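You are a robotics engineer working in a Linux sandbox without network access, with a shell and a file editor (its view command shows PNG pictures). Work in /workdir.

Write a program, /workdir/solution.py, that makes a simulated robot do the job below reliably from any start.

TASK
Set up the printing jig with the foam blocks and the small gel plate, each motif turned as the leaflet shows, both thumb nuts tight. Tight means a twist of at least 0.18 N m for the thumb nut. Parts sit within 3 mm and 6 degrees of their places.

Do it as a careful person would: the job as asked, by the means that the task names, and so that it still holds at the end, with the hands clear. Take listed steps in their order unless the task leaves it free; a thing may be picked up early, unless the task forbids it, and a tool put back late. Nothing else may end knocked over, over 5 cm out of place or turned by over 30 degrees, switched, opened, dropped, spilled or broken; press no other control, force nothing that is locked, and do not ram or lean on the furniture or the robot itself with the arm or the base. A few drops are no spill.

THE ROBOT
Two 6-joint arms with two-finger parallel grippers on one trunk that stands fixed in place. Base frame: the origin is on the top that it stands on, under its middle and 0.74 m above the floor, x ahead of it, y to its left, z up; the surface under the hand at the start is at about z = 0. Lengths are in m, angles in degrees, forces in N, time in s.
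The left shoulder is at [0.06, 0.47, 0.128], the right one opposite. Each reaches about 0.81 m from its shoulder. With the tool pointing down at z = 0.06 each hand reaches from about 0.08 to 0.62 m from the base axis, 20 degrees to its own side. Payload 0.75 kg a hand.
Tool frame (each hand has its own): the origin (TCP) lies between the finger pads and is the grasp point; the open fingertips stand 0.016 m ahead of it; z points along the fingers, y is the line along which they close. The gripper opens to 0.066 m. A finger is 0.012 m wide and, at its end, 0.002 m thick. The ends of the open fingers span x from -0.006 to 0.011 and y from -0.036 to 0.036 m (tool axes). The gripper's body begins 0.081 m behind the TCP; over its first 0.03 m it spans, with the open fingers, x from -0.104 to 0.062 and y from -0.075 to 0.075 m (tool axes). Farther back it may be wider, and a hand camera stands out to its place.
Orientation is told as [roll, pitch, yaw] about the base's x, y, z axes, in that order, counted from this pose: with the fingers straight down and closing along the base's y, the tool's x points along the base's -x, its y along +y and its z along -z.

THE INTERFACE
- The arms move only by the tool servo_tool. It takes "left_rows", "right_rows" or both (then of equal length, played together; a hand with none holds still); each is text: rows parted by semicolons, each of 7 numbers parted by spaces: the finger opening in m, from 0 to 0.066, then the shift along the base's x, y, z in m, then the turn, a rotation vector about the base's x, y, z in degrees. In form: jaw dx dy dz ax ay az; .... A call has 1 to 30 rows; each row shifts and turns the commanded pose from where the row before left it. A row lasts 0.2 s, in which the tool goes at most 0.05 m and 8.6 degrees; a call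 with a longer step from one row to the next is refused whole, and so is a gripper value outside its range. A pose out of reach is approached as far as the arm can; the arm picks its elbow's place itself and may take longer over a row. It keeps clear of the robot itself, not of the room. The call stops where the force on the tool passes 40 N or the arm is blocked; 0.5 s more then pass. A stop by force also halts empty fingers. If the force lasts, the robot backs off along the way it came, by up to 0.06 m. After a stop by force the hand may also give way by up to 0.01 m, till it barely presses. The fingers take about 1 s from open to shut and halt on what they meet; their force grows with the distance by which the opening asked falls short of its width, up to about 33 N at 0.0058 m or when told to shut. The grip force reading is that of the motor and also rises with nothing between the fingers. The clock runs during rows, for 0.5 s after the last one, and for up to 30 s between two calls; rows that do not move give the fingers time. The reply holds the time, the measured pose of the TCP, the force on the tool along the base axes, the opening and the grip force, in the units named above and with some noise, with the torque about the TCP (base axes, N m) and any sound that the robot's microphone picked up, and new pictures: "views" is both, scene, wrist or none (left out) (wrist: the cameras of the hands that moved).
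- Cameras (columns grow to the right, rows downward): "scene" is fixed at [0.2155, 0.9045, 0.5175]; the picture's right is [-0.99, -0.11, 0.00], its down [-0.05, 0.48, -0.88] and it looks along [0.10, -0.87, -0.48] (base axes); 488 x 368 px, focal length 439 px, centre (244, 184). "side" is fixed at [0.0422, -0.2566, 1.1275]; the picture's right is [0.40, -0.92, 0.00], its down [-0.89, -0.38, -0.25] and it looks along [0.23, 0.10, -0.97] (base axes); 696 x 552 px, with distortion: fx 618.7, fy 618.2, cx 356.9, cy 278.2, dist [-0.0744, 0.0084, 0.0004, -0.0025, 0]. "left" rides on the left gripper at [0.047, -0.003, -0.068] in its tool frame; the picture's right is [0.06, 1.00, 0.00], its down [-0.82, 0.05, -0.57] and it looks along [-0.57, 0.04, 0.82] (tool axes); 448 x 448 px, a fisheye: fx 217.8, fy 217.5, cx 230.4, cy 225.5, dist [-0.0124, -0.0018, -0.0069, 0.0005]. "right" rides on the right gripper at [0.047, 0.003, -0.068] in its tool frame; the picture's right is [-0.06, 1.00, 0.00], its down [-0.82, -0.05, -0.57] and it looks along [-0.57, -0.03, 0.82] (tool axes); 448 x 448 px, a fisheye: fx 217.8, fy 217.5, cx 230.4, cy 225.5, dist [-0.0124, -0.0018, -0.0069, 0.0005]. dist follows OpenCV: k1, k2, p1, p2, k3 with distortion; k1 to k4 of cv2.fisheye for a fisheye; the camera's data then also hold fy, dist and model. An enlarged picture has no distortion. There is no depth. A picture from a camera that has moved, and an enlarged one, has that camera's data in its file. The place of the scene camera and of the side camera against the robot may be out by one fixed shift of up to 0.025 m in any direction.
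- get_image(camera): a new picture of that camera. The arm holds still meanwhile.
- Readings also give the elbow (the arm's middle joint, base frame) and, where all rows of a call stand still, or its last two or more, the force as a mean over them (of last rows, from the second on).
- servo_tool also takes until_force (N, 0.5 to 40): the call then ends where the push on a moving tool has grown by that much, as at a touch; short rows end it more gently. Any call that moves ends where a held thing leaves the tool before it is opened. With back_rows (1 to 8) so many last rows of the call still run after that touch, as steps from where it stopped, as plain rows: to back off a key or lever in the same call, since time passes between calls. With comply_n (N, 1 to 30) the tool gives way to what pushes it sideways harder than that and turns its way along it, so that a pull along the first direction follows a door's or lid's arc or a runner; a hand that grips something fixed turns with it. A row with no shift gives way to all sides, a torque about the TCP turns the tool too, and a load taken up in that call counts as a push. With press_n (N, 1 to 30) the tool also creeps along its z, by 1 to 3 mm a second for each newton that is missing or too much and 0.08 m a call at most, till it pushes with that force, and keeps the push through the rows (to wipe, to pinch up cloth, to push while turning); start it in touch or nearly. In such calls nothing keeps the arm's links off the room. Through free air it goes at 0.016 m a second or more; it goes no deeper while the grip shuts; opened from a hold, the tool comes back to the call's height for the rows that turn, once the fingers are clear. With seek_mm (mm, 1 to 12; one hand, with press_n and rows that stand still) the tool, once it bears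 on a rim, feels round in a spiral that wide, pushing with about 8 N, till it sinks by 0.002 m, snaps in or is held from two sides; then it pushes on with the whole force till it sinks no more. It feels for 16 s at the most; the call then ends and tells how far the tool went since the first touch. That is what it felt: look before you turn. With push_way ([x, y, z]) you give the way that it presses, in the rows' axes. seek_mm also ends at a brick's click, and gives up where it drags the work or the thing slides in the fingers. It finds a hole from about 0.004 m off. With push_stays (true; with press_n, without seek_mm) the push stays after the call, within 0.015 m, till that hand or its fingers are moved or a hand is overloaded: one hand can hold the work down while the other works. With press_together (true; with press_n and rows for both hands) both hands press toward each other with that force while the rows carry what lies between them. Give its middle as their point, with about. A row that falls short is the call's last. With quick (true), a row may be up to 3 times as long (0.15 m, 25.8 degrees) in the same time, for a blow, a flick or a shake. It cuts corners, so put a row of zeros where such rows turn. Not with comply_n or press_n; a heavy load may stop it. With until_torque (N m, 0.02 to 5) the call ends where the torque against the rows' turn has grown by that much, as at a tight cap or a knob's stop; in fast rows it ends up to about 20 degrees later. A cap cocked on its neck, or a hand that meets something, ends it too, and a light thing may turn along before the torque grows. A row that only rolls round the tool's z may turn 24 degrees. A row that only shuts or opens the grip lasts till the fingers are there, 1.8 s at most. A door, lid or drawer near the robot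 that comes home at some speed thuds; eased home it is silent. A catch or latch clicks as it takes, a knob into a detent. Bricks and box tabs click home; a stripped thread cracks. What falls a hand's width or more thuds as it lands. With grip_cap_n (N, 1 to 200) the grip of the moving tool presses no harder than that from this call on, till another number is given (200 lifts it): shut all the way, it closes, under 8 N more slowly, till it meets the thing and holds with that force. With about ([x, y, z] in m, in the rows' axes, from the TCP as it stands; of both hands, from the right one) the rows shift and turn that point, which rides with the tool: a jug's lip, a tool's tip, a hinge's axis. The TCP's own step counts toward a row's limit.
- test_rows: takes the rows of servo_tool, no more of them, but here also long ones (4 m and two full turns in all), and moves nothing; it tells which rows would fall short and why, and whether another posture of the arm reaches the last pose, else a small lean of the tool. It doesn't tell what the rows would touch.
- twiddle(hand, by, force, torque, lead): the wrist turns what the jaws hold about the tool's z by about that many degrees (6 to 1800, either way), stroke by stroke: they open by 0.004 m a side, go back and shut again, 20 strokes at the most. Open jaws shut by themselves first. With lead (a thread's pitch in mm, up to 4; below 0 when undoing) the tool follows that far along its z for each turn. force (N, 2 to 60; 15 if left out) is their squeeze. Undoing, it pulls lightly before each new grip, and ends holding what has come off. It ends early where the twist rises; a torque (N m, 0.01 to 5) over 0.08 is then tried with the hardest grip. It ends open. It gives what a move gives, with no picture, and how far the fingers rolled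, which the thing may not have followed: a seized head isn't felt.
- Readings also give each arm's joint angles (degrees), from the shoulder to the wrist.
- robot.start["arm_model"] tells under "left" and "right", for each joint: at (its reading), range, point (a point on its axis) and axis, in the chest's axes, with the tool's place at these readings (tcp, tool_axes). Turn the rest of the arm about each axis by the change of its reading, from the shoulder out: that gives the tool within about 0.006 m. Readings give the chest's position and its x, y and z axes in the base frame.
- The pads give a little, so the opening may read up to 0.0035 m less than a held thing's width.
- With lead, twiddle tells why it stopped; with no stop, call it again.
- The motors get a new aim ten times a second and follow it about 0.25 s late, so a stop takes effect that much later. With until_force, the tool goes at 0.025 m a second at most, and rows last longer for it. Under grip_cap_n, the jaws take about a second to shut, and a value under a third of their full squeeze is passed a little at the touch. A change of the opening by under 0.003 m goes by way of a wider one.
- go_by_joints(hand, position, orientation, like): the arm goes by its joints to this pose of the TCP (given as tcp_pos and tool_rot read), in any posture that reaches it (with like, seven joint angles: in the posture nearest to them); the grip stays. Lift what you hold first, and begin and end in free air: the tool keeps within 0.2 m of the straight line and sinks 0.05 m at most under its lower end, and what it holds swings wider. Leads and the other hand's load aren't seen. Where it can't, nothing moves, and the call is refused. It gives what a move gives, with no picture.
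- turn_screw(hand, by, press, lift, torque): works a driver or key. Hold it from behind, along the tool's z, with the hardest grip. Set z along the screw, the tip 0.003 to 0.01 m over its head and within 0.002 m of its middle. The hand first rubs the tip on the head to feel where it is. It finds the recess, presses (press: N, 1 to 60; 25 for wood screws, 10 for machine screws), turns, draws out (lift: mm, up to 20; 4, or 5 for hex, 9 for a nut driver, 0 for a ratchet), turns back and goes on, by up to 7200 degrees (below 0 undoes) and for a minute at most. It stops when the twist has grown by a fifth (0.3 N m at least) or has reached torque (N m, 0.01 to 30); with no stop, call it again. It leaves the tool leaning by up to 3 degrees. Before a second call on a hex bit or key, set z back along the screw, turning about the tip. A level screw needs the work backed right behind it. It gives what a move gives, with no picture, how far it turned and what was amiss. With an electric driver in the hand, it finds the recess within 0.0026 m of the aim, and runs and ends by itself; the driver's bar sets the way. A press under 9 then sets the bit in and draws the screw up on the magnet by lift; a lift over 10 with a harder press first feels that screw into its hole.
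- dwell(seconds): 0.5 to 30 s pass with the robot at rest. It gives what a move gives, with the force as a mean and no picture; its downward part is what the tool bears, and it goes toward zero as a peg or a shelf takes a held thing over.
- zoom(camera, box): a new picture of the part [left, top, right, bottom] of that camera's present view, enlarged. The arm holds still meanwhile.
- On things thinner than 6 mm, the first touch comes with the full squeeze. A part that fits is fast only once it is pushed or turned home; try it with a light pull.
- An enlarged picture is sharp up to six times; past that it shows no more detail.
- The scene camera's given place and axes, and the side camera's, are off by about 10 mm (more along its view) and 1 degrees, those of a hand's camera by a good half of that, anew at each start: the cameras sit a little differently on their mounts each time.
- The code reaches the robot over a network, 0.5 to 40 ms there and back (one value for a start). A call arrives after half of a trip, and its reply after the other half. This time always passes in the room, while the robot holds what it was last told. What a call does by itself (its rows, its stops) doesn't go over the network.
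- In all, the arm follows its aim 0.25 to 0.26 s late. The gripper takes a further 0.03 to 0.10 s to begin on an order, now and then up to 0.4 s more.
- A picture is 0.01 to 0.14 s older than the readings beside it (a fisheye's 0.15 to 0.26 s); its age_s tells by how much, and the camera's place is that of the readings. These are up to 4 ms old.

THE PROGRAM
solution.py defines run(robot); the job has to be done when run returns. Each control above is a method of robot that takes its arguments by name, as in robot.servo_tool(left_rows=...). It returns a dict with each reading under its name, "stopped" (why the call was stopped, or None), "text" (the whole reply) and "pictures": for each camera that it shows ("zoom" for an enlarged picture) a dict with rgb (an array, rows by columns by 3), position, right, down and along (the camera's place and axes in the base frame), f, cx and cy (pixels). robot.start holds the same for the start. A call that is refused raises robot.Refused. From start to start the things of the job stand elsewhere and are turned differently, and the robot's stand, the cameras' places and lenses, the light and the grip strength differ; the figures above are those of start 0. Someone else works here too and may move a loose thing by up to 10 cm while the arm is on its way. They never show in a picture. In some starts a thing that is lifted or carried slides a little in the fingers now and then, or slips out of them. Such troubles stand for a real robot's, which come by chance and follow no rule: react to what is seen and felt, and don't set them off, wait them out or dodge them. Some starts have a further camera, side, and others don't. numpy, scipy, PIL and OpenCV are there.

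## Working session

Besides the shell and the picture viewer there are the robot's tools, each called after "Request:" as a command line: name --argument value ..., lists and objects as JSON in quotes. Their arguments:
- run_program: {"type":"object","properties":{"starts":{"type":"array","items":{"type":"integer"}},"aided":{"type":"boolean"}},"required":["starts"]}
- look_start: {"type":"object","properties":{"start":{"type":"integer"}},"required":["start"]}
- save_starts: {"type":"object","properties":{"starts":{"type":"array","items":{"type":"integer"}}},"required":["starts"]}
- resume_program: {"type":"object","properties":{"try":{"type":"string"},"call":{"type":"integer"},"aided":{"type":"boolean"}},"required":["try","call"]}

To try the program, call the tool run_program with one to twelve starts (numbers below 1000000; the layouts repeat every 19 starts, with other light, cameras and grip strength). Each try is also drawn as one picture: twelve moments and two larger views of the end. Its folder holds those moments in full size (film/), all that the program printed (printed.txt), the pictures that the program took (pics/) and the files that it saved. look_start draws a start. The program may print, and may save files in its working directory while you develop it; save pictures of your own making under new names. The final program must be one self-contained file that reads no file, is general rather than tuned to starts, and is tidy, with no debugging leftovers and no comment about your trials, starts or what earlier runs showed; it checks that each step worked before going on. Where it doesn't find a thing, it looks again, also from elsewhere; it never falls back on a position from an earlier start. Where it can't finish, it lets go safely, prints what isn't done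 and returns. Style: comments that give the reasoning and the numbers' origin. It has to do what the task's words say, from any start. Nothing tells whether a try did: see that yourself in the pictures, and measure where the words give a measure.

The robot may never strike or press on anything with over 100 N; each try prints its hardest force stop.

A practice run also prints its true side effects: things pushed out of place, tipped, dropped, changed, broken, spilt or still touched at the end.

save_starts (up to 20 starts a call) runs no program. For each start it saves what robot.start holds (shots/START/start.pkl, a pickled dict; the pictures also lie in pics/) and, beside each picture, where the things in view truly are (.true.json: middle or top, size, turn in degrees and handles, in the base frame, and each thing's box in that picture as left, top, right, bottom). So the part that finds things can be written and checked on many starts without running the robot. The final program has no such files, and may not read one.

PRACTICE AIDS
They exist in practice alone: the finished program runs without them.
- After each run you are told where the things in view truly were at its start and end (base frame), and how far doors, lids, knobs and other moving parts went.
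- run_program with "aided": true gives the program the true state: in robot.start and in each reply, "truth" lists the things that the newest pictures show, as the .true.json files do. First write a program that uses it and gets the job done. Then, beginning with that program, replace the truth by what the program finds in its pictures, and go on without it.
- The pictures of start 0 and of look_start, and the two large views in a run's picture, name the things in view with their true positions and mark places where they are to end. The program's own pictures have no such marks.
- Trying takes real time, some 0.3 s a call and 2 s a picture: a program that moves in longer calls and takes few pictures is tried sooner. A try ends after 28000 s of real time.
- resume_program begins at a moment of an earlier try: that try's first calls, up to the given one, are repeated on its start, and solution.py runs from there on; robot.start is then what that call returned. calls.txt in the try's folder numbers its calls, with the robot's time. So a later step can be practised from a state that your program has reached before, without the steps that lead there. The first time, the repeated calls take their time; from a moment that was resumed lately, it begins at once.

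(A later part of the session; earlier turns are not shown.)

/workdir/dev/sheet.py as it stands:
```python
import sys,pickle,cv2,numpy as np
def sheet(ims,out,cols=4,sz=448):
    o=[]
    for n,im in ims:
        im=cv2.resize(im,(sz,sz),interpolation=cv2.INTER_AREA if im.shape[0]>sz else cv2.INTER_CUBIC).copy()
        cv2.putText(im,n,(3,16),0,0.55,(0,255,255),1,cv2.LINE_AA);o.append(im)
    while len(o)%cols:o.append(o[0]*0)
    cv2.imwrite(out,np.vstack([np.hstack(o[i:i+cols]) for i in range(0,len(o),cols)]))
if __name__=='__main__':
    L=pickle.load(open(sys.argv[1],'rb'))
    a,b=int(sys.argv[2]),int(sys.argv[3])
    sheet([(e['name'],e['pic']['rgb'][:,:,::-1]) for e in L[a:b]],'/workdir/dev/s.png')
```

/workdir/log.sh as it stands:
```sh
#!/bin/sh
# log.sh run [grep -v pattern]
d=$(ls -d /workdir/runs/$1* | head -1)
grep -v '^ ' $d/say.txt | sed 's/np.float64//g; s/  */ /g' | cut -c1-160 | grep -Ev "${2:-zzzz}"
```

```bash
cd /workdir && ls runs | tail -30 && cat dev/show.py dev/t8.py dev/t6.py dev/main_seek.py dev/lib.py | head -220
```

```text
009_start5
009_start6
010_start0
010_start1
010_start11
010_start12
010_start13
010_start14
010_start2
010_start3
010_start4
010_start7
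010_start8
010_start9
011_start12
012_start1
013_start1
014_start1
015_start1
016_start1
017_start1
018_start1
019_start1
020_start1
021_start0
022_start1
023_start1
024_start1
025_start1
026_start1
"""show.py run call,call,... [scale] : logged pictures with their fits"""
exec(open('/workdir/dev/lib.py').read())
run=sys.argv[1]; want=[int(c) for c in sys.argv[2].split(',')]; sc=float(sys.argv[3]) if len(sys.argv)>3 else 1.2
V=overlays(run); ims=[]
for c in want:
    v=min(V,key=lambda v:abs(v.call-c)); im=drawn(v,3)
    if len(sys.argv)>4:
        l,t,r,b=[3*int(x) for x in sys.argv[4].split(',')]; im=im[t:b,l:r]
    im=cv2.resize(im,None,fx=sc/3,fy=sc/3,interpolation=cv2.INTER_AREA)
    cv2.putText(im,str(v.call),(2,14),0,0.5,(0,255,255)); ims.append(im)
    print(v.call,[(n,se,round(sh,2)) for n,T,se,sh in v.fits])
n=max(1,min(len(ims),1600//ims[0].shape[1]))
while len(ims)%n: ims.append(ims[0]*0)
cv2.imwrite('/workdir/dev/s.png',np.vstack([np.hstack(ims[i:i+n]) for i in range(0,len(ims),n)]))
exec(open('/workdir/dev/lib.py').read())
P=make_parts()
for run in sys.argv[1:]:
  s=int(run.split('start')[1])%19
  L=[e for e in load(run) if e[0]=='picture'];cal={e[3]:(e[7],e[8]) for e in L}
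  N=np.array([n['centre'] for n in TRUTH[s]['nuts']])
  for e in L:
    v=view_of(e,cal[e[3]]);t=time.time()
    P['nut'].good=0.4
    F=P['nut'].search(v,WORK_AREA,fixtures(board_of(s)),count=4)
    print(v.call,'%.1fs'%(time.time()-t),*['%s d%.0f n%d s%.2f t%.0f |'%('OK' if np.linalg.norm(N[:,:2]-f.T[:2,3],axis=1).min()<.015 else 'FALSE(%.0f,%.0f)'%tuple(f.T[:2,3]/MM),np.linalg.norm(f.T[:3,3]-v.eye[:3,3])/MM,f.seen,f.share,tilt_of(f.T)/DEG) for f in F]) if F else 0
exec(open('/workdir/dev/lib.py').read())
def say(*a): pass
def true_scene(s):
    sc=Scene();sc.set_board(board_of(s))
    for n,p in sc.parts.items():
        t=TRUTH[s]['nuts'][n!='nut'] if 'nut' in n else TRUTH[s][NAMES[n]]
        z={'jig':.003,'frame':-.006,'gel':.002,'bar':.0103,'nut':.008,'other nut':.008}.get(n,.0093)
        p.T=flat(*t['centre'][:2],t['centre'][2]+z,t['yaw']*DEG)
        if 'nut' in n and t['tilt']>45: p.T=flat(*t['centre'][:2],0,t['yaw']*DEG)@resting(NUT,rx(90*DEG))
    return sc
if __name__=='__main__':
  for s in [int(a) for a in sys.argv[1:]] or range(19):
    job=Job(Fake(start_of(s)));sc=job.scene=true_scene(s);arms=job.arms;o='';t=time.time();worst=0
    for n in SEATS:
        p=sc.parts[n];goal=job.seat(p)
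        way = [waypoint(*WAYS_IN[n][1])]+([flat(0, 0, START_OF_THREAD, a * DEG) for a in (-40, 40)] if n in NUTS else [])
        try:
            for k in range(5):
                t0=time.time();g,T,final=plan(sc,arms,p,goal,way);worst=max(worst,time.time()-t0)
                o+=f"{g.label[0][0]}{g.label[2]}/{g.label[3]:.0f}"+(' ' if final else f'>({T[0,3]:.2f},{T[1,3]:.2f}'+(f',{tilt_of(T)/DEG:.0f}' if tilt_of(T)>.02 else '')+')>');p.T=T
                if final: break
            if n in NUTS:
                t0=time.time();first=len(g.stroke(raised(goal,START_OF_THREAD)))
                st=[(g,g.stroke(goal)) for g in all_grasps(sc,arms,p,turns=(0,))];g,tu=max(st,key=lambda s:len(s[1])-.3*s[0].cost);worst=max(worst,time.time()-t0)
                o+=f'[{2*first},{g.label[0][0]}{g.label[2]}:{2*len(tu)}] '
        except Setback as e: o+=f'FAIL{n} ';p.T=goal
    print(s,o,f'{time.time()-t:.0f}s {worst:.0f}s',flush=True)


def run(robot):
    job = restore(Counted(robot), '@STATE@')
    try:
        part = job.scene.parts['nut']
        job.pick(part, job.seat(part), [waypoint(0, 0, 11)])
        grasp, arm = job.held, job.held.arm
        turn = grasp.stroke(raised(job.seat(part), START_OF_THREAD))[0]
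        job.travel(arm, job.seat(part) @ waypoint(0, 0, 18) @ turn @ grasp.G)
        view = arm.look()
        job.check_hold(view)
        job.find_jig(arm, view)
        seat = job.seat(part)

        def at(x, y, z):
            return seat @ waypoint(x, y, z) @ turn @ grasp.G

        def where():
            return np.round(job.misplacement(part, grasp.carried())[3:] / MM, 1)
        for k, (x, y) in enumerate(((0, 0), (-2, 1), (3, 1), (0, -3.5), (-2, 1), (3, 1), (0, -3.5))):
            arm.go(at(x, y, 11), pace=4 * MM)
            arm.settle(at(x, y, 11), 0.5 * MM, TIP)
            w0 = where()
            if k < 4:
                arm.go(at(x, y, 2), pace=3 * MM, free=False)
                say('trial', x, y, w0, where())
                for r in (2, 4, 6, 8):
                    o = []
                    for q in range(4):
                        arm.follow([at(x + r * np.cos(a), y + r * np.sin(a), 2) for a in (q * 90 + np.array([0, 30, 60])) * DEG], free=False, rest=0)
                        o.append(where())
                    say('  r', r, *o)
                arm.follow([at(x, y, 2)], free=False)
                say('  end', where())
                arm.follow([raised(arm.tool, 6 * MM)], free=False)
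            else:
                t = CLOCK[0]
                reply = arm.note(job.robot.servo_tool(right_rows='0 0 0 0 0 0 0; 0 0 0 0 0 0 0', press_n=4, seek_mm=4))
                say('seek', x, y, w0, where(), CLOCK[0] - t, reply['stopped'], reply['text'][:330].replace('\n', ' | '))
                arm.command, arm.side = tool_at(arm.hand, arm.q), np.zeros(6)
                arm.follow([raised(arm.tool, 8 * MM)], free=False)
                say('  up', where())
                arm.unsure = True
                arm.follow([at(x, y, 14)])
        job.check_hold(arm.look())
    except Exception:
        say(traceback.format_exc())
import glob,pickle,sys,time,os
def log(*a): pass
for _f in sorted(glob.glob('/workdir/src/[1-8]*.py')): exec(compile(open(_f).read(),_f,'exec'))
np.set_printoptions(suppress=True,precision=2,linewidth=190)
sys.path.insert(0,'/workdir/dev')
from sheet import sheet
TRUTH=pickle.load(open('/workdir/dev/truth.pkl','rb'))
class Fake:
    def __init__(s,start): s.start=start
def start_of(s): return pickle.load(open(f'/workdir/shots/{s}/start.pkl','rb'))
def canvas(v,sc=2,mask=True):
    im=v.rgb[:,:,::-1].copy()
    if mask: im[v.clear==0]=im[v.clear==0]//2+np.uint8([60,0,0])
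    return cv2.resize(im,None,fx=sc,fy=sc,interpolation=cv2.INTER_CUBIC)
def draw(im,v,shape,T,col=(0,255,0)):
    sc=im.shape[0]/v.rgb.shape[0]
    P=shape.edges((inv(T)@v.eye)[:3,3])[0]
    for u in v.pixels(apply(T,P)):
        if np.all(np.abs(u)<3000): cv2.circle(im,tuple(int(a) for a in np.round(((u+0.5)*sc-0.5)*8)),6,col,-1,cv2.LINE_AA,3)
    return im
def load(run):
    L=[]
    with open(sorted(glob.glob(f'/workdir/runs/{run}'+('' if 'start' in run else '*')))[0]+'/log.pkl','rb') as f:
        while True:
            try: L.append(pickle.load(f))
            except EOFError: return L
def view_of(e,cal=None):
    hand,p,q,w,off,mount,white=e[3:10]
    a=Arm.__new__(Arm);a.hand,a.q,a.width,a.offsets,a.mount,a.white=hand,q,w,off,mount,white
    if cal: a.offsets,a.mount=cal
    v=a.view(dict(p,rgb=cv2.imdecode(p['rgb'],1)));v.arm=a;v.call=e[2];return v
def views(run): return [view_of(e) for e in load(run) if e[0]=='picture']
NAMES={'jig':'printing jig','frame':'red paper frame','bar':'black lock bar','gel':'small gel plate','heart':'pink heart block','tree':'green tree block','house':'yellow house block','fish':'blue fish block','moon':'purple moon block','boat':'orange boat block'}
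def board_of(s): return np.array(TRUTH[s%19].get('white work board',{}).get('centre',[.423,.002])[:2])
def overlays(run,sc=3):
    """pictures with the fits logged after them"""
    out=[];P=make_parts()
    for e in load(run):
        if e[0]=='picture': v=view_of(e);v.fits=[];out.append(v)
        if e[0] in('locate','hold') and e[5]: out[-1].fits.append((e[3],)+tuple(e[5]))
    return out
def drawn(v,sc=3):
    im=canvas(v,sc,False);P=make_parts()
    for n,T,se,sh in v.fits: draw(im,v,P[n].shape,T,(0,255,0) if n!='jig' else (255,255,0))
    return im
def crop(v,c,im,r=45):
    k=im.shape[0]/448;u=(v.pixels(np.array(c))*k).astype(int);r=int(r*k);im=cv2.copyMakeBorder(im,r,r,r,r,0);return im[max(u[1],0):u[1]+2*r,max(u[0],0):u[0]+2*r]
```

View /workdir/dev/s.png

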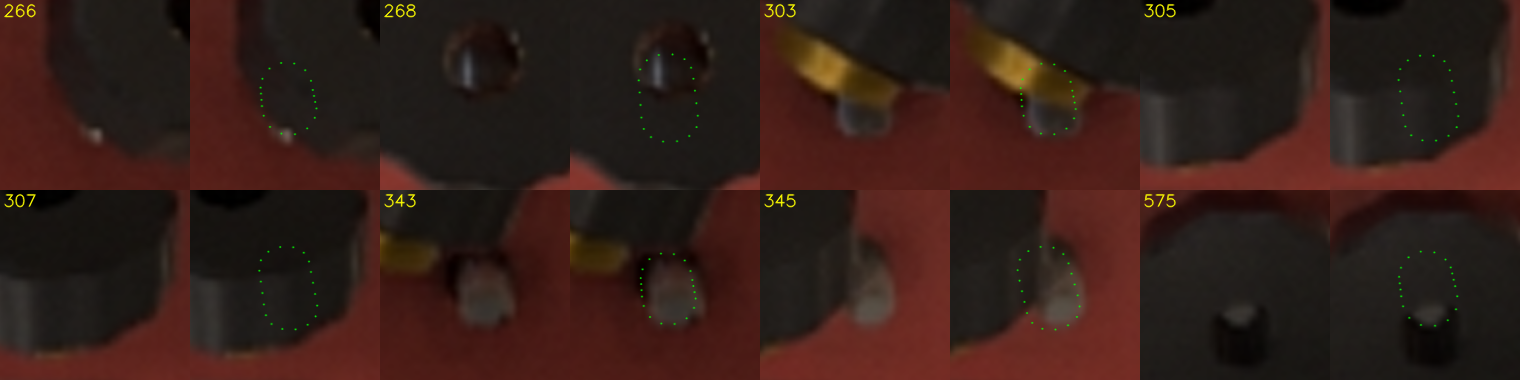

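```bash
cd /workdir && ./log.sh 025 | head -90
```

```text
[242 456s p52] plan nut ('right', 0, 0, 8) 0.00
[244 461s p53] doubt nut 44 0.83
[244 461s p53] seen nut [-0.09 0.63 0.02] [ 0.26 0.63 -0.98] tilt 0.00 z 21.79 0.04
[249 468s p53] grip [-0.56 0.14 -0.68] width 24.20
[252 477s p54] hold nut 29 0.70 [0.03 1.31 0.01] [ 0.21 0.4 -0.19] tip in part [-1.91 -0.4 -7.18] w 24.20
[253 479s p54] at [ 0. 0. 11.] -> [ 0.15 -0.66 9.61] [0.04 0.07 0.01] drop 0.00
[254 480s p54] at [0. 0. 1.] -> [-1.35 1.09 7.7 ] [0.47 0.49 0.16] drop 0.00
[255 484s p54] on stud [-1.05 1.07 7.38]
[256 486s p54] turn 80 M 0.085 lag 0.36 q5 -85.55 [2.68 3.71 7.57] 24.20
[257 489s p54] turn 160 M 0.057 lag 0.25 q5 -4.79 [3.57 3.98 8.1 ] 24.20
[258 492s p54] turn 240 M 0.088 lag 0.51 q5 75.82 [1.98 4.34 7.78] 24.20
[259 494s p54] turn 320 M 0.103 lag 0.31 q5 155.62 [0.82 3.63 6.98] 24.20
[260 495s p54] turn 330 M 0.086 lag 0.30 q5 165.51 [0.98 3.32 6.97] 24.20
[263 498s p54] screw ('right', 0, 0, 8) 332
[266 511s p55] doubt nut 44 0.14
[266 511s p55] NUT [ 0.22 16.74 0.94] [-45.68 -1.59] expected 7.38 False
[266 511s p55] plan righting ('right', (91.14676646991633), 20, 4) 46.21 0 [ 300. -260. 22.]
[268 516s p56] doubt nut 36 0.81
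[268 516s p56] seen nut [-3.9 13. -0. ] [ 1.16 -0.01 1.12] tilt 44.11 z 52.15 None
[268 516s p56] plan righting ('right', (104.57277662292533), 25, 4) 44.11 0 [ 300. -260. 22.]
[270 520s p57] doubt nut 44 0.76
[270 520s p57] seen nut [ 2.45 -10.34 -0. ] [-0.43 0.2 -0.21] tilt 44.88 z 52.21 0.04
[273 527s p57] grip [ 0.81 -0.16 0.18] width 24.20
[276 535s p58] hold nut 28 0.64 [ 0.11 0.05 -0. ] [-0.49 1.78 -1.22] tip in part [ 1.13 -4.21 -7.22] w 24.20
[280 541s p58] plan nut ('right', 0, 0, 8) 0.00
[282 547s p59] doubt nut 44 0.83
[282 547s p59] seen nut [ 0. 0. -0.01] [-0.82 -0.04 -0.78] tilt 0.00 z 21.22 0.04
[286 553s p59] grip [ 0.52 -0.34 0.42] width 23.70
[289 566s p60] hold nut 28 0.76 [-0. 1. 0.] [ 1.24 0.38 -0.4 ] tip in part [-4.09 -0.38 -8.09] w 23.40
[290 568s p60] at [ 0. 0. 11.] -> [ 0.13 -0.71 9.71] [-0.21 -0.21 0.12] drop 0.00
[291 569s p60] at [0. 0. 1.] -> [-1.35 0.73 7.68] [0.14 0.15 0.17] drop 0.00
[292 572s p60] on stud [-1.2 0.61 7.73]
[293 575s p60] turn 80 M 0.102 lag 0.81 q5 -86.01 [0.38 2.89 7.87] 23.20
[294 578s p60] turn 160 M 0.084 lag 0.67 q5 -5.32 [2.3 3.88 8.23] 23.20
[295 580s p60] turn 240 M 0.154 lag 0.47 q5 75.67 [2.9 3.87 8.24] 23.20
[296 583s p60] turn 320 M 0.077 lag 0.52 q5 155.30 [0.2 3.42 7.79] 23.20
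[297 584s p60] turn 330 M 0.104 lag 0.49 q5 165.23 [0.43 2.98 7.7 ] 23.20
[300 587s p60] screw ('right', 0, 0, 8) 332
[303 600s p61] doubt nut 44 0.12
[303 600s p61] NUT [-7.86 19.71 -2.63] [-87.83 -7.2 ] expected 7.73 False
[303 600s p61] plan righting ('right', (89.64052284382869), 65, 4) 88.60 -25 [ 297.89 -260. 22.63]
[305 605s p62] doubt nut 51 0.71
[305 605s p62] seen nut [3.03 0.2 0. ] [0.41 0.04 0.98] tilt 91.63 z 47.94 None
[305 605s p62] plan righting ('right', (89.64007167668069), 70, 4) 91.63 -30 [ 297.5 -260. 22.37]
[307 609s p63] doubt nut 51 0.71
[307 609s p63] seen nut [ 0.69 0.55 -0. ] [-0.04 0.4 0.04] tilt 92.32 z 48.34 0.04
[312 618s p63] grip [-0.85 -0.15 -0.49] width 25.10
[315 627s p64] hold nut 33 0.76 [ 0.5 -0.03 -0. ] [-0.27 0.13 -3.01] tip in part [ 0.25 -3.17 -3.97] w 25.10
[319 632s p64] plan righting ('right', (89.64007167668069), 0, 4) 30.00 0 [ 300. -260. 22.]
[321 636s p65] doubt nut 44 0.50
[321 636s p65] seen nut [-30. 0.17 -0.07] [-0.96 7.48 -4.74] tilt 0.00 z 22.01 0.04
[321 636s p65] plan nut ('right', 0, 0, 8) 0.00
[323 643s p66] doubt nut 44 0.79
[323 643s p66] seen nut [ 0. 0. -0.] [ 0.68 0.56 -0.97] tilt 0.00 z 21.04 0.04
[326 647s p66] grip [0.85 0.53 0.36] width 23.60
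[329 660s p67] hold nut 29 0.70 [-0.03 0.8 0. ] [ 0.88 0.56 -0.48] tip in part [-4.08 -0.55 -7.93] w 23.60
[330 661s p67] at [ 0. 0. 11.] -> [ 0.49 0.07 10.11] [-0.17 -0.2 -0.15] drop 0.00
[331 663s p67] at [0. 0. 1.] -> [-0.79 0.6 7.54] [0.12 0.24 0.01] drop 0.00
[332 666s p67] on stud [-0.28 0.32 7.66]
[333 669s p67] turn 80 M 0.049 lag 0.46 q5 -85.44 [-0.71 1.68 8.06] 23.60
[334 672s p67] turn 160 M 0.015 lag 0.10 q5 -4.67 [1.01 2.31 8.13] 23.60
[335 674s p67] turn 240 M 0.109 lag 0.39 q5 75.73 [0.38 3.9 7.81] 23.60
[336 677s p67] turn 320 M 0.081 lag 0.42 q5 155.48 [0.14 2.15 7.63] 23.60
[337 678s p67] turn 330 M 0.094 lag 0.56 q5 165.26 [0.09 2. 7.63] 23.60
[340 681s p67] screw ('right', 0, 0, 8) 332
[343 694s p68] doubt nut 44 0.09
[343 694s p68] NUT [-17.64 17.39 -0.76] [-87.95 -11.17] expected 7.66 False
[343 694s p68] plan righting ('right', (90.15131570981636), 70, 4) 89.14 -30 [ 297.5 -260. 22.36]
[345 699s p69] doubt nut 49 0.69
[345 699s p69] seen nut [ 1.29 1.24 -0. ] [ 0.49 -1.87 0.35] tilt 90.43 z 48.05 None
[345 699s p69] plan righting ('right', (90.15595317890406), 75, 4) 90.43 -35 [ 297.13 -260. 21.98]
[347 704s p70] doubt nut 50 0.71
[347 704s p70] seen nut [0.61 1.04 0. ] [-0.2 -0.38 -0.58] tilt 91.04 z 47.67 0.04
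[350 710s p70] grip [-0.34 -0.55 1.18] width 24.70
[353 719s p71] hold nut 33 0.71 [ 0.8 0.1 -0. ] [-0.24 0.48 -2.42] tip in part [ 0.26 -5.46 -4.17] w 24.70
[357 724s p71] plan righting ('right', (90.15595317890406), 0, 4) 35.00 0 [ 300. -260. 22.]
[359 728s p72] doubt nut 44 0.45
[359 728s p72] seen nut [-35. -0.09 0.01] [-1.41 9.19 -6.59] tilt 0.00 z 21.86 0.04
[359 728s p72] plan nut ('right', 0, 0, 8) 0.00
[361 734s p73] doubt nut 44 0.82
[361 734s p73] seen nut [ 0. 0. -0.] [ 1.16 0.41 -0.87] tilt 0.00 z 20.98 0.04
[364 739s p73] grip [-0.41 -0.11 0.19] width 23.50
[367 751s p74] hold nut 28 0.75 [-0.01 1.35 0. ] [ 0.93 0.43 -0.15] tip in part [-2.77 -0.43 -8.1 ] w 23.50
[368 753s p74] at [ 0. 0. 11.] -> [ 0.82 -1.25 10.22] [-0.29 -0.24 -0.06] drop 0.00
[369 754s p74] at [0. 0. 1.] -> [ 1.04 -1.11 6.45] [-0.32 -0.38 -0.04] drop 0.00
[370 758s p74] on stud [ 1.08 -0.9 6.31]
[371 761s p74] turn 80 M 0.128 lag 0.63 q5 -85.86 [ 1.16 -1.44 5.98] 23.40
[372 763s p74] turn 160 M 0.053 lag 0.50 q5 -5.03 [ 0.52 -1.62 5.7 ] 23.40
[373 766s p74] turn 240 M 0.053 lag 0.25 q5 76.22 [ 0.34 -0.87 5.09] 23.40
[374 768s p74] turn 320 M 0.121 lag 0.37 q5 155.68 [ 0.84 -0.58 4.76] 23.40
```

```bash
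cd /workdir && ./log.sh 026 | head -50; cat runs/026*/say.txt | head -50 | cut -c1-200
```

```text
[242 456s p52] plan nut ('right', 0, 0, 8) 0.00
[244 461s p53] doubt nut 44 0.83
[244 461s p53] seen nut [-0.09 0.63 0. ] [ 0.22 0.52 -1.07] tilt 0.00 z 21.70 0.04
[247 466s p53] grip [ 0.2 -0.78 0.11] width 24.50
[250 475s p54] hold nut 31 0.65 [-0.04 -0.1 -0.01] [ 0.16 0.72 -1.05] tip in part [-0.41 -0.72 -7.05] w 24.50
[255 481s p54] trial 0 0 [-0.1 0.7 11.1] [-0.9 1.2 7.2]
[259 486s p54] r 2 [-1. 1.5 7.3] [-2. 2.2 7.1] [-2. 1.4 7.4] [-0.7 0. 7.2]
[263 490s p54] r 4 [-0.7 0.1 6.9] [-2.9 1.9 7.2] [-2.6 0.2 7.4] [ 0.4 -2.1 7.5]
[267 495s p54] r 6 [-0.7 0.6 7. ] [-3.8 3.5 7. ] [-6.2 -6.6 3.3] [ -1.8 -10.3 3. ]
[271 499s p54] r 8 [-5.2 -7.5 2.6] [-8. 1.9 1.8] [-5.9 -7. 2.7] [ 0.3 -11.4 3. ]
[272 500s p54] end [-5.1 -7.7 2.4]
[278 507s p54] trial -2 1 [-2.4 0.1 11.1] [-3. 1.5 6.4]
[282 511s p54] r 2 [-3.1 1.8 6.4] [-3.4 2.4 6.5] [-3.4 2.4 6.7] [-3.1 2.1 6.6]
[286 516s p54] r 4 [-2.8 1.9 6.5] [-4.5 4.1 6.1] [-3.3 2.4 6.4] [-0.2 -0. 6.5]
[290 520s p54] r 6 [0.4 1.2 5.3] [-4.2 6.4 5. ] [-4.4 4.8 4.7] [-1. -0.2 7.1]
[294 525s p54] r 8 [-1.2 0.8 4.4] [-7.1 5.8 0.6] [-5. -3.7 3.6] [-3.9 -7.6 5.1]
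[295 526s p54] end [-4.5 -3.7 3.4]
[298 530s p54] trial 3 1 [ 3.3 0.8 10.9] [2.8 3.1 5.9]
[302 534s p54] r 2 [3.6 3.7 4. ] [3.5 3.8 4. ] [3.5 3.7 4.2] [4. 3.8 4.4]
[306 539s p54] r 4 [7.3 4.1 2.9] [4.9 5.3 3.6] [3.7 4.1 4. ] [8. 3.4 3.8]
[310 543s p54] r 6 [7.5 4.3 3.2] [2.8 6.9 3.8] [1.9 3.3 4.4] [9.2 2.9 4.3]
[314 548s p54] r 8 [7.8 5. 2.9] [-0.1 9.7 2.2] [0.6 3.1 4.5] [ 7.9 -1.7 7. ]
[315 549s p54] end [ 6.3 -0.8 6.7]
[320 554s p54] trial 0 -3.50 [ 0.1 -3.1 11.2] [-0.8 -2.8 6.9]
[324 559s p54] r 2 [-0.9 -2.5 7. ] [-1.6 -1.8 7.2] [-1.7 -2. 7.5] [-0.3 -3.6 7.5]
[328 563s p54] r 4 [-0.2 -3.4 7.1] [-1.5 -2.3 7. ] [-1.8 -2.8 7.4] [ 0.5 -5.4 6.9]
[332 568s p54] r 6 [ 0.7 -5.2 6.7] [-2.2 -2.5 6.9] [-4.9 -8.4 5.5] [ 0.3 -12.9 2.2]
[336 572s p54] r 8 [-3.7 -9.1 1.2] [-6.2 -2.4 2.5] [-3.8 -9.8 2.1] [ 2.6 -13.6 2.3]
[337 573s p54] end [ -2.1 -11.3 0.9]
[343 592s p54] seek -2 1 [-1.3 1. 10.7] [-9.2 5.8 -1.6] 12.80 stopped in row 2 (right hand): it sank and bears again, or is held from two sides; the commanded p
[344 592s p54] up [-12.6 8.7 16.1]
[350 606s p54] seek 3 1 [ 2.5 1.9 10.6] [-2.7 6.1 1.4] 7.80 stopped in row 2 (right hand): it sank and bears again, or is held from two sides; the commanded pos
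[351 607s p54] up [-5.1 7.9 19.3]
[357 619s p54] seek 0 -3.50 [ 0. -3.8 12.4] [-7.7 0.6 1.1] 6.90 stopped in row 2 (right hand): it sank and bears again, or is held from two sides; the commanded
[358 620s p54] up [-10.6 2.9 20.2]
[360 621s p55] hold nut 29 0.67 [-0.02 0.79 0.03] [ 0.27 -0.37 1.34] tip in part [-0.56 -0.35 -8.4 ] w 23.30
[242 456s p52] plan nut ('right', 0, 0, 8) 0.00
[244 461s p53]   doubt nut 44 0.83
[244 461s p53] seen nut [-0.09  0.63  0.  ] [ 0.22  0.52 -1.07] tilt 0.00 z 21.70 0.04
[247 466s p53] grip [ 0.2  -0.78  0.11] width 24.50
[250 475s p54] hold nut 31 0.65 [-0.04 -0.1  -0.01] [ 0.16  0.72 -1.05] tip in part [-0.41 -0.72 -7.05] w 24.50
[255 481s p54] trial 0 0 [-0.1  0.7 11.1] [-0.9  1.2  7.2]
[259 486s p54]   r 2 [-1.   1.5  7.3] [-2.   2.2  7.1] [-2.   1.4  7.4] [-0.7  0.   7.2]
[263 490s p54]   r 4 [-0.7  0.1  6.9] [-2.9  1.9  7.2] [-2.6  0.2  7.4] [ 0.4 -2.1  7.5]
[267 495s p54]   r 6 [-0.7  0.6  7. ] [-3.8  3.5  7. ] [-6.2 -6.6  3.3] [ -1.8 -10.3   3. ]
[271 499s p54]   r 8 [-5.2 -7.5  2.6] [-8.   1.9  1.8] [-5.9 -7.   2.7] [  0.3 -11.4   3. ]
[272 500s p54]   end [-5.1 -7.7  2.4]
[278 507s p54] trial -2 1 [-2.4  0.1 11.1] [-3.   1.5  6.4]
[282 511s p54]   r 2 [-3.1  1.8  6.4] [-3.4  2.4  6.5] [-3.4  2.4  6.7] [-3.1  2.1  6.6]
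[286 516s p54]   r 4 [-2.8  1.9  6.5] [-4.5  4.1  6.1] [-3.3  2.4  6.4] [-0.2 -0.   6.5]
[290 520s p54]   r 6 [0.4 1.2 5.3] [-4.2  6.4  5. ] [-4.4  4.8  4.7] [-1.  -0.2  7.1]
[294 525s p54]   r 8 [-1.2  0.8  4.4] [-7.1  5.8  0.6] [-5.  -3.7  3.6] [-3.9 -7.6  5.1]
[295 526s p54]   end [-4.5 -3.7  3.4]
[298 530s p54] trial 3 1 [ 3.3  0.8 10.9] [2.8 3.1 5.9]
[302 534s p54]   r 2 [3.6 3.7 4. ] [3.5 3.8 4. ] [3.5 3.7 4.2] [4.  3.8 4.4]
[306 539s p54]   r 4 [7.3 4.1 2.9] [4.9 5.3 3.6] [3.7 4.1 4. ] [8.  3.4 3.8]
[310 543s p54]   r 6 [7.5 4.3 3.2] [2.8 6.9 3.8] [1.9 3.3 4.4] [9.2 2.9 4.3]
[314 548s p54]   r 8 [7.8 5.  2.9] [-0.1  9.7  2.2] [0.6 3.1 4.5] [ 7.9 -1.7  7. ]
[315 549s p54]   end [ 6.3 -0.8  6.7]
[320 554s p54] trial 0 -3.50 [ 0.1 -3.1 11.2] [-0.8 -2.8  6.9]
[324 559s p54]   r 2 [-0.9 -2.5  7. ] [-1.6 -1.8  7.2] [-1.7 -2.   7.5] [-0.3 -3.6  7.5]
[328 563s p54]   r 4 [-0.2 -3.4  7.1] [-1.5 -2.3  7. ] [-1.8 -2.8  7.4] [ 0.5 -5.4  6.9]
[332 568s p54]   r 6 [ 0.7 -5.2  6.7] [-2.2 -2.5  6.9] [-4.9 -8.4  5.5] [  0.3 -12.9   2.2]
[336 572s p54]   r 8 [-3.7 -9.1  1.2] [-6.2 -2.4  2.5] [-3.8 -9.8  2.1] [  2.6 -13.6   2.3]
[337 573s p54]   end [ -2.1 -11.3   0.9]
[343 592s p54] seek -2 1 [-1.3  1.  10.7] [-9.2  5.8 -1.6] 12.80 stopped in row 2 (right hand): it sank and bears again, or is held from two sides; the commanded pose is now the measured one clock: 59
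[344 592s p54]   up [-12.6   8.7  16.1]
[350 606s p54] seek 3 1 [ 2.5  1.9 10.6] [-2.7  6.1  1.4] 7.80 stopped in row 2 (right hand): it sank and bears again, or is held from two sides; the commanded pose is now the measured one clock: 606.
[351 607s p54]   up [-5.1  7.9 19.3]
[357 619s p54] seek 0 -3.50 [ 0.  -3.8 12.4] [-7.7  0.6  1.1] 6.90 stopped in row 2 (right hand): it sank and bears again, or is held from two sides; the commanded pose is now the measured one clock: 
[358 620s p54]   up [-10.6   2.9  20.2]
[360 621s p55] hold nut 29 0.67 [-0.02  0.79  0.03] [ 0.27 -0.37  1.34] tip in part [-0.56 -0.35 -8.4 ] w 23.30
```

```bash
cd /workdir && sed -i 's/\[{2\*first}/[{4*first}/; s/{2\*len(tu)}/{4*len(tu)}/; s/len(s\[1\])-.3\*s/len(s[1])-.15*s/' dev/t6.py && time python3 dev/t6.py 0 3 7 14 17
```

```text
0 r20/8 l30/5 l20/8 r30/5 l-10/8 l20/5 l0/13>(0.30,0.02)>r0/6 l-20/10 r0/14 r75/4>(0.30,-0.26,35)>r0/4>(0.30,-0.26)>r0/8 [332,r0:332] r0/8 [332,r0:332]  11s 2s
3 l20/8 l10/8 l30/8 l20/5 l30/8 l30/5 l10/6 l0/16>(0.16,-0.04)>r0/10 r30/14 r20/8>(0.26,0.06)>r-20/8 [100,r-20:100] r0/8 [332,l0:332]  12s 2s
7 l-10/8 l0/8 l10/8 l0/5 l10/8 l0/5 l0/6 l0/16>(0.16,-0.04)>r0/10 r-10/14 r0/8 [332,r0:332] r20/8 [44,l0:332]  12s 2s
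14 l-10/8 l0/8 l0/8 l0/5 l0/8 l0/5 l0/6 l0/16>(0.16,-0.04)>r0/10 r-40/14 r15/8 [56,r-15:140] r0/8>(0.24,0.04)>l0/8 [332,l0:332]  16s 6s
17 r0/8 l0/8 l0/8 l0/5 l0/8 l0/5 l0/6 l0/10 r10/14 r0/8 [332,r0:332] r10/8 [56,l0:332]  12s 2s
real	1m3.579s
user	1m3.544s
sys	0m0.076s
```

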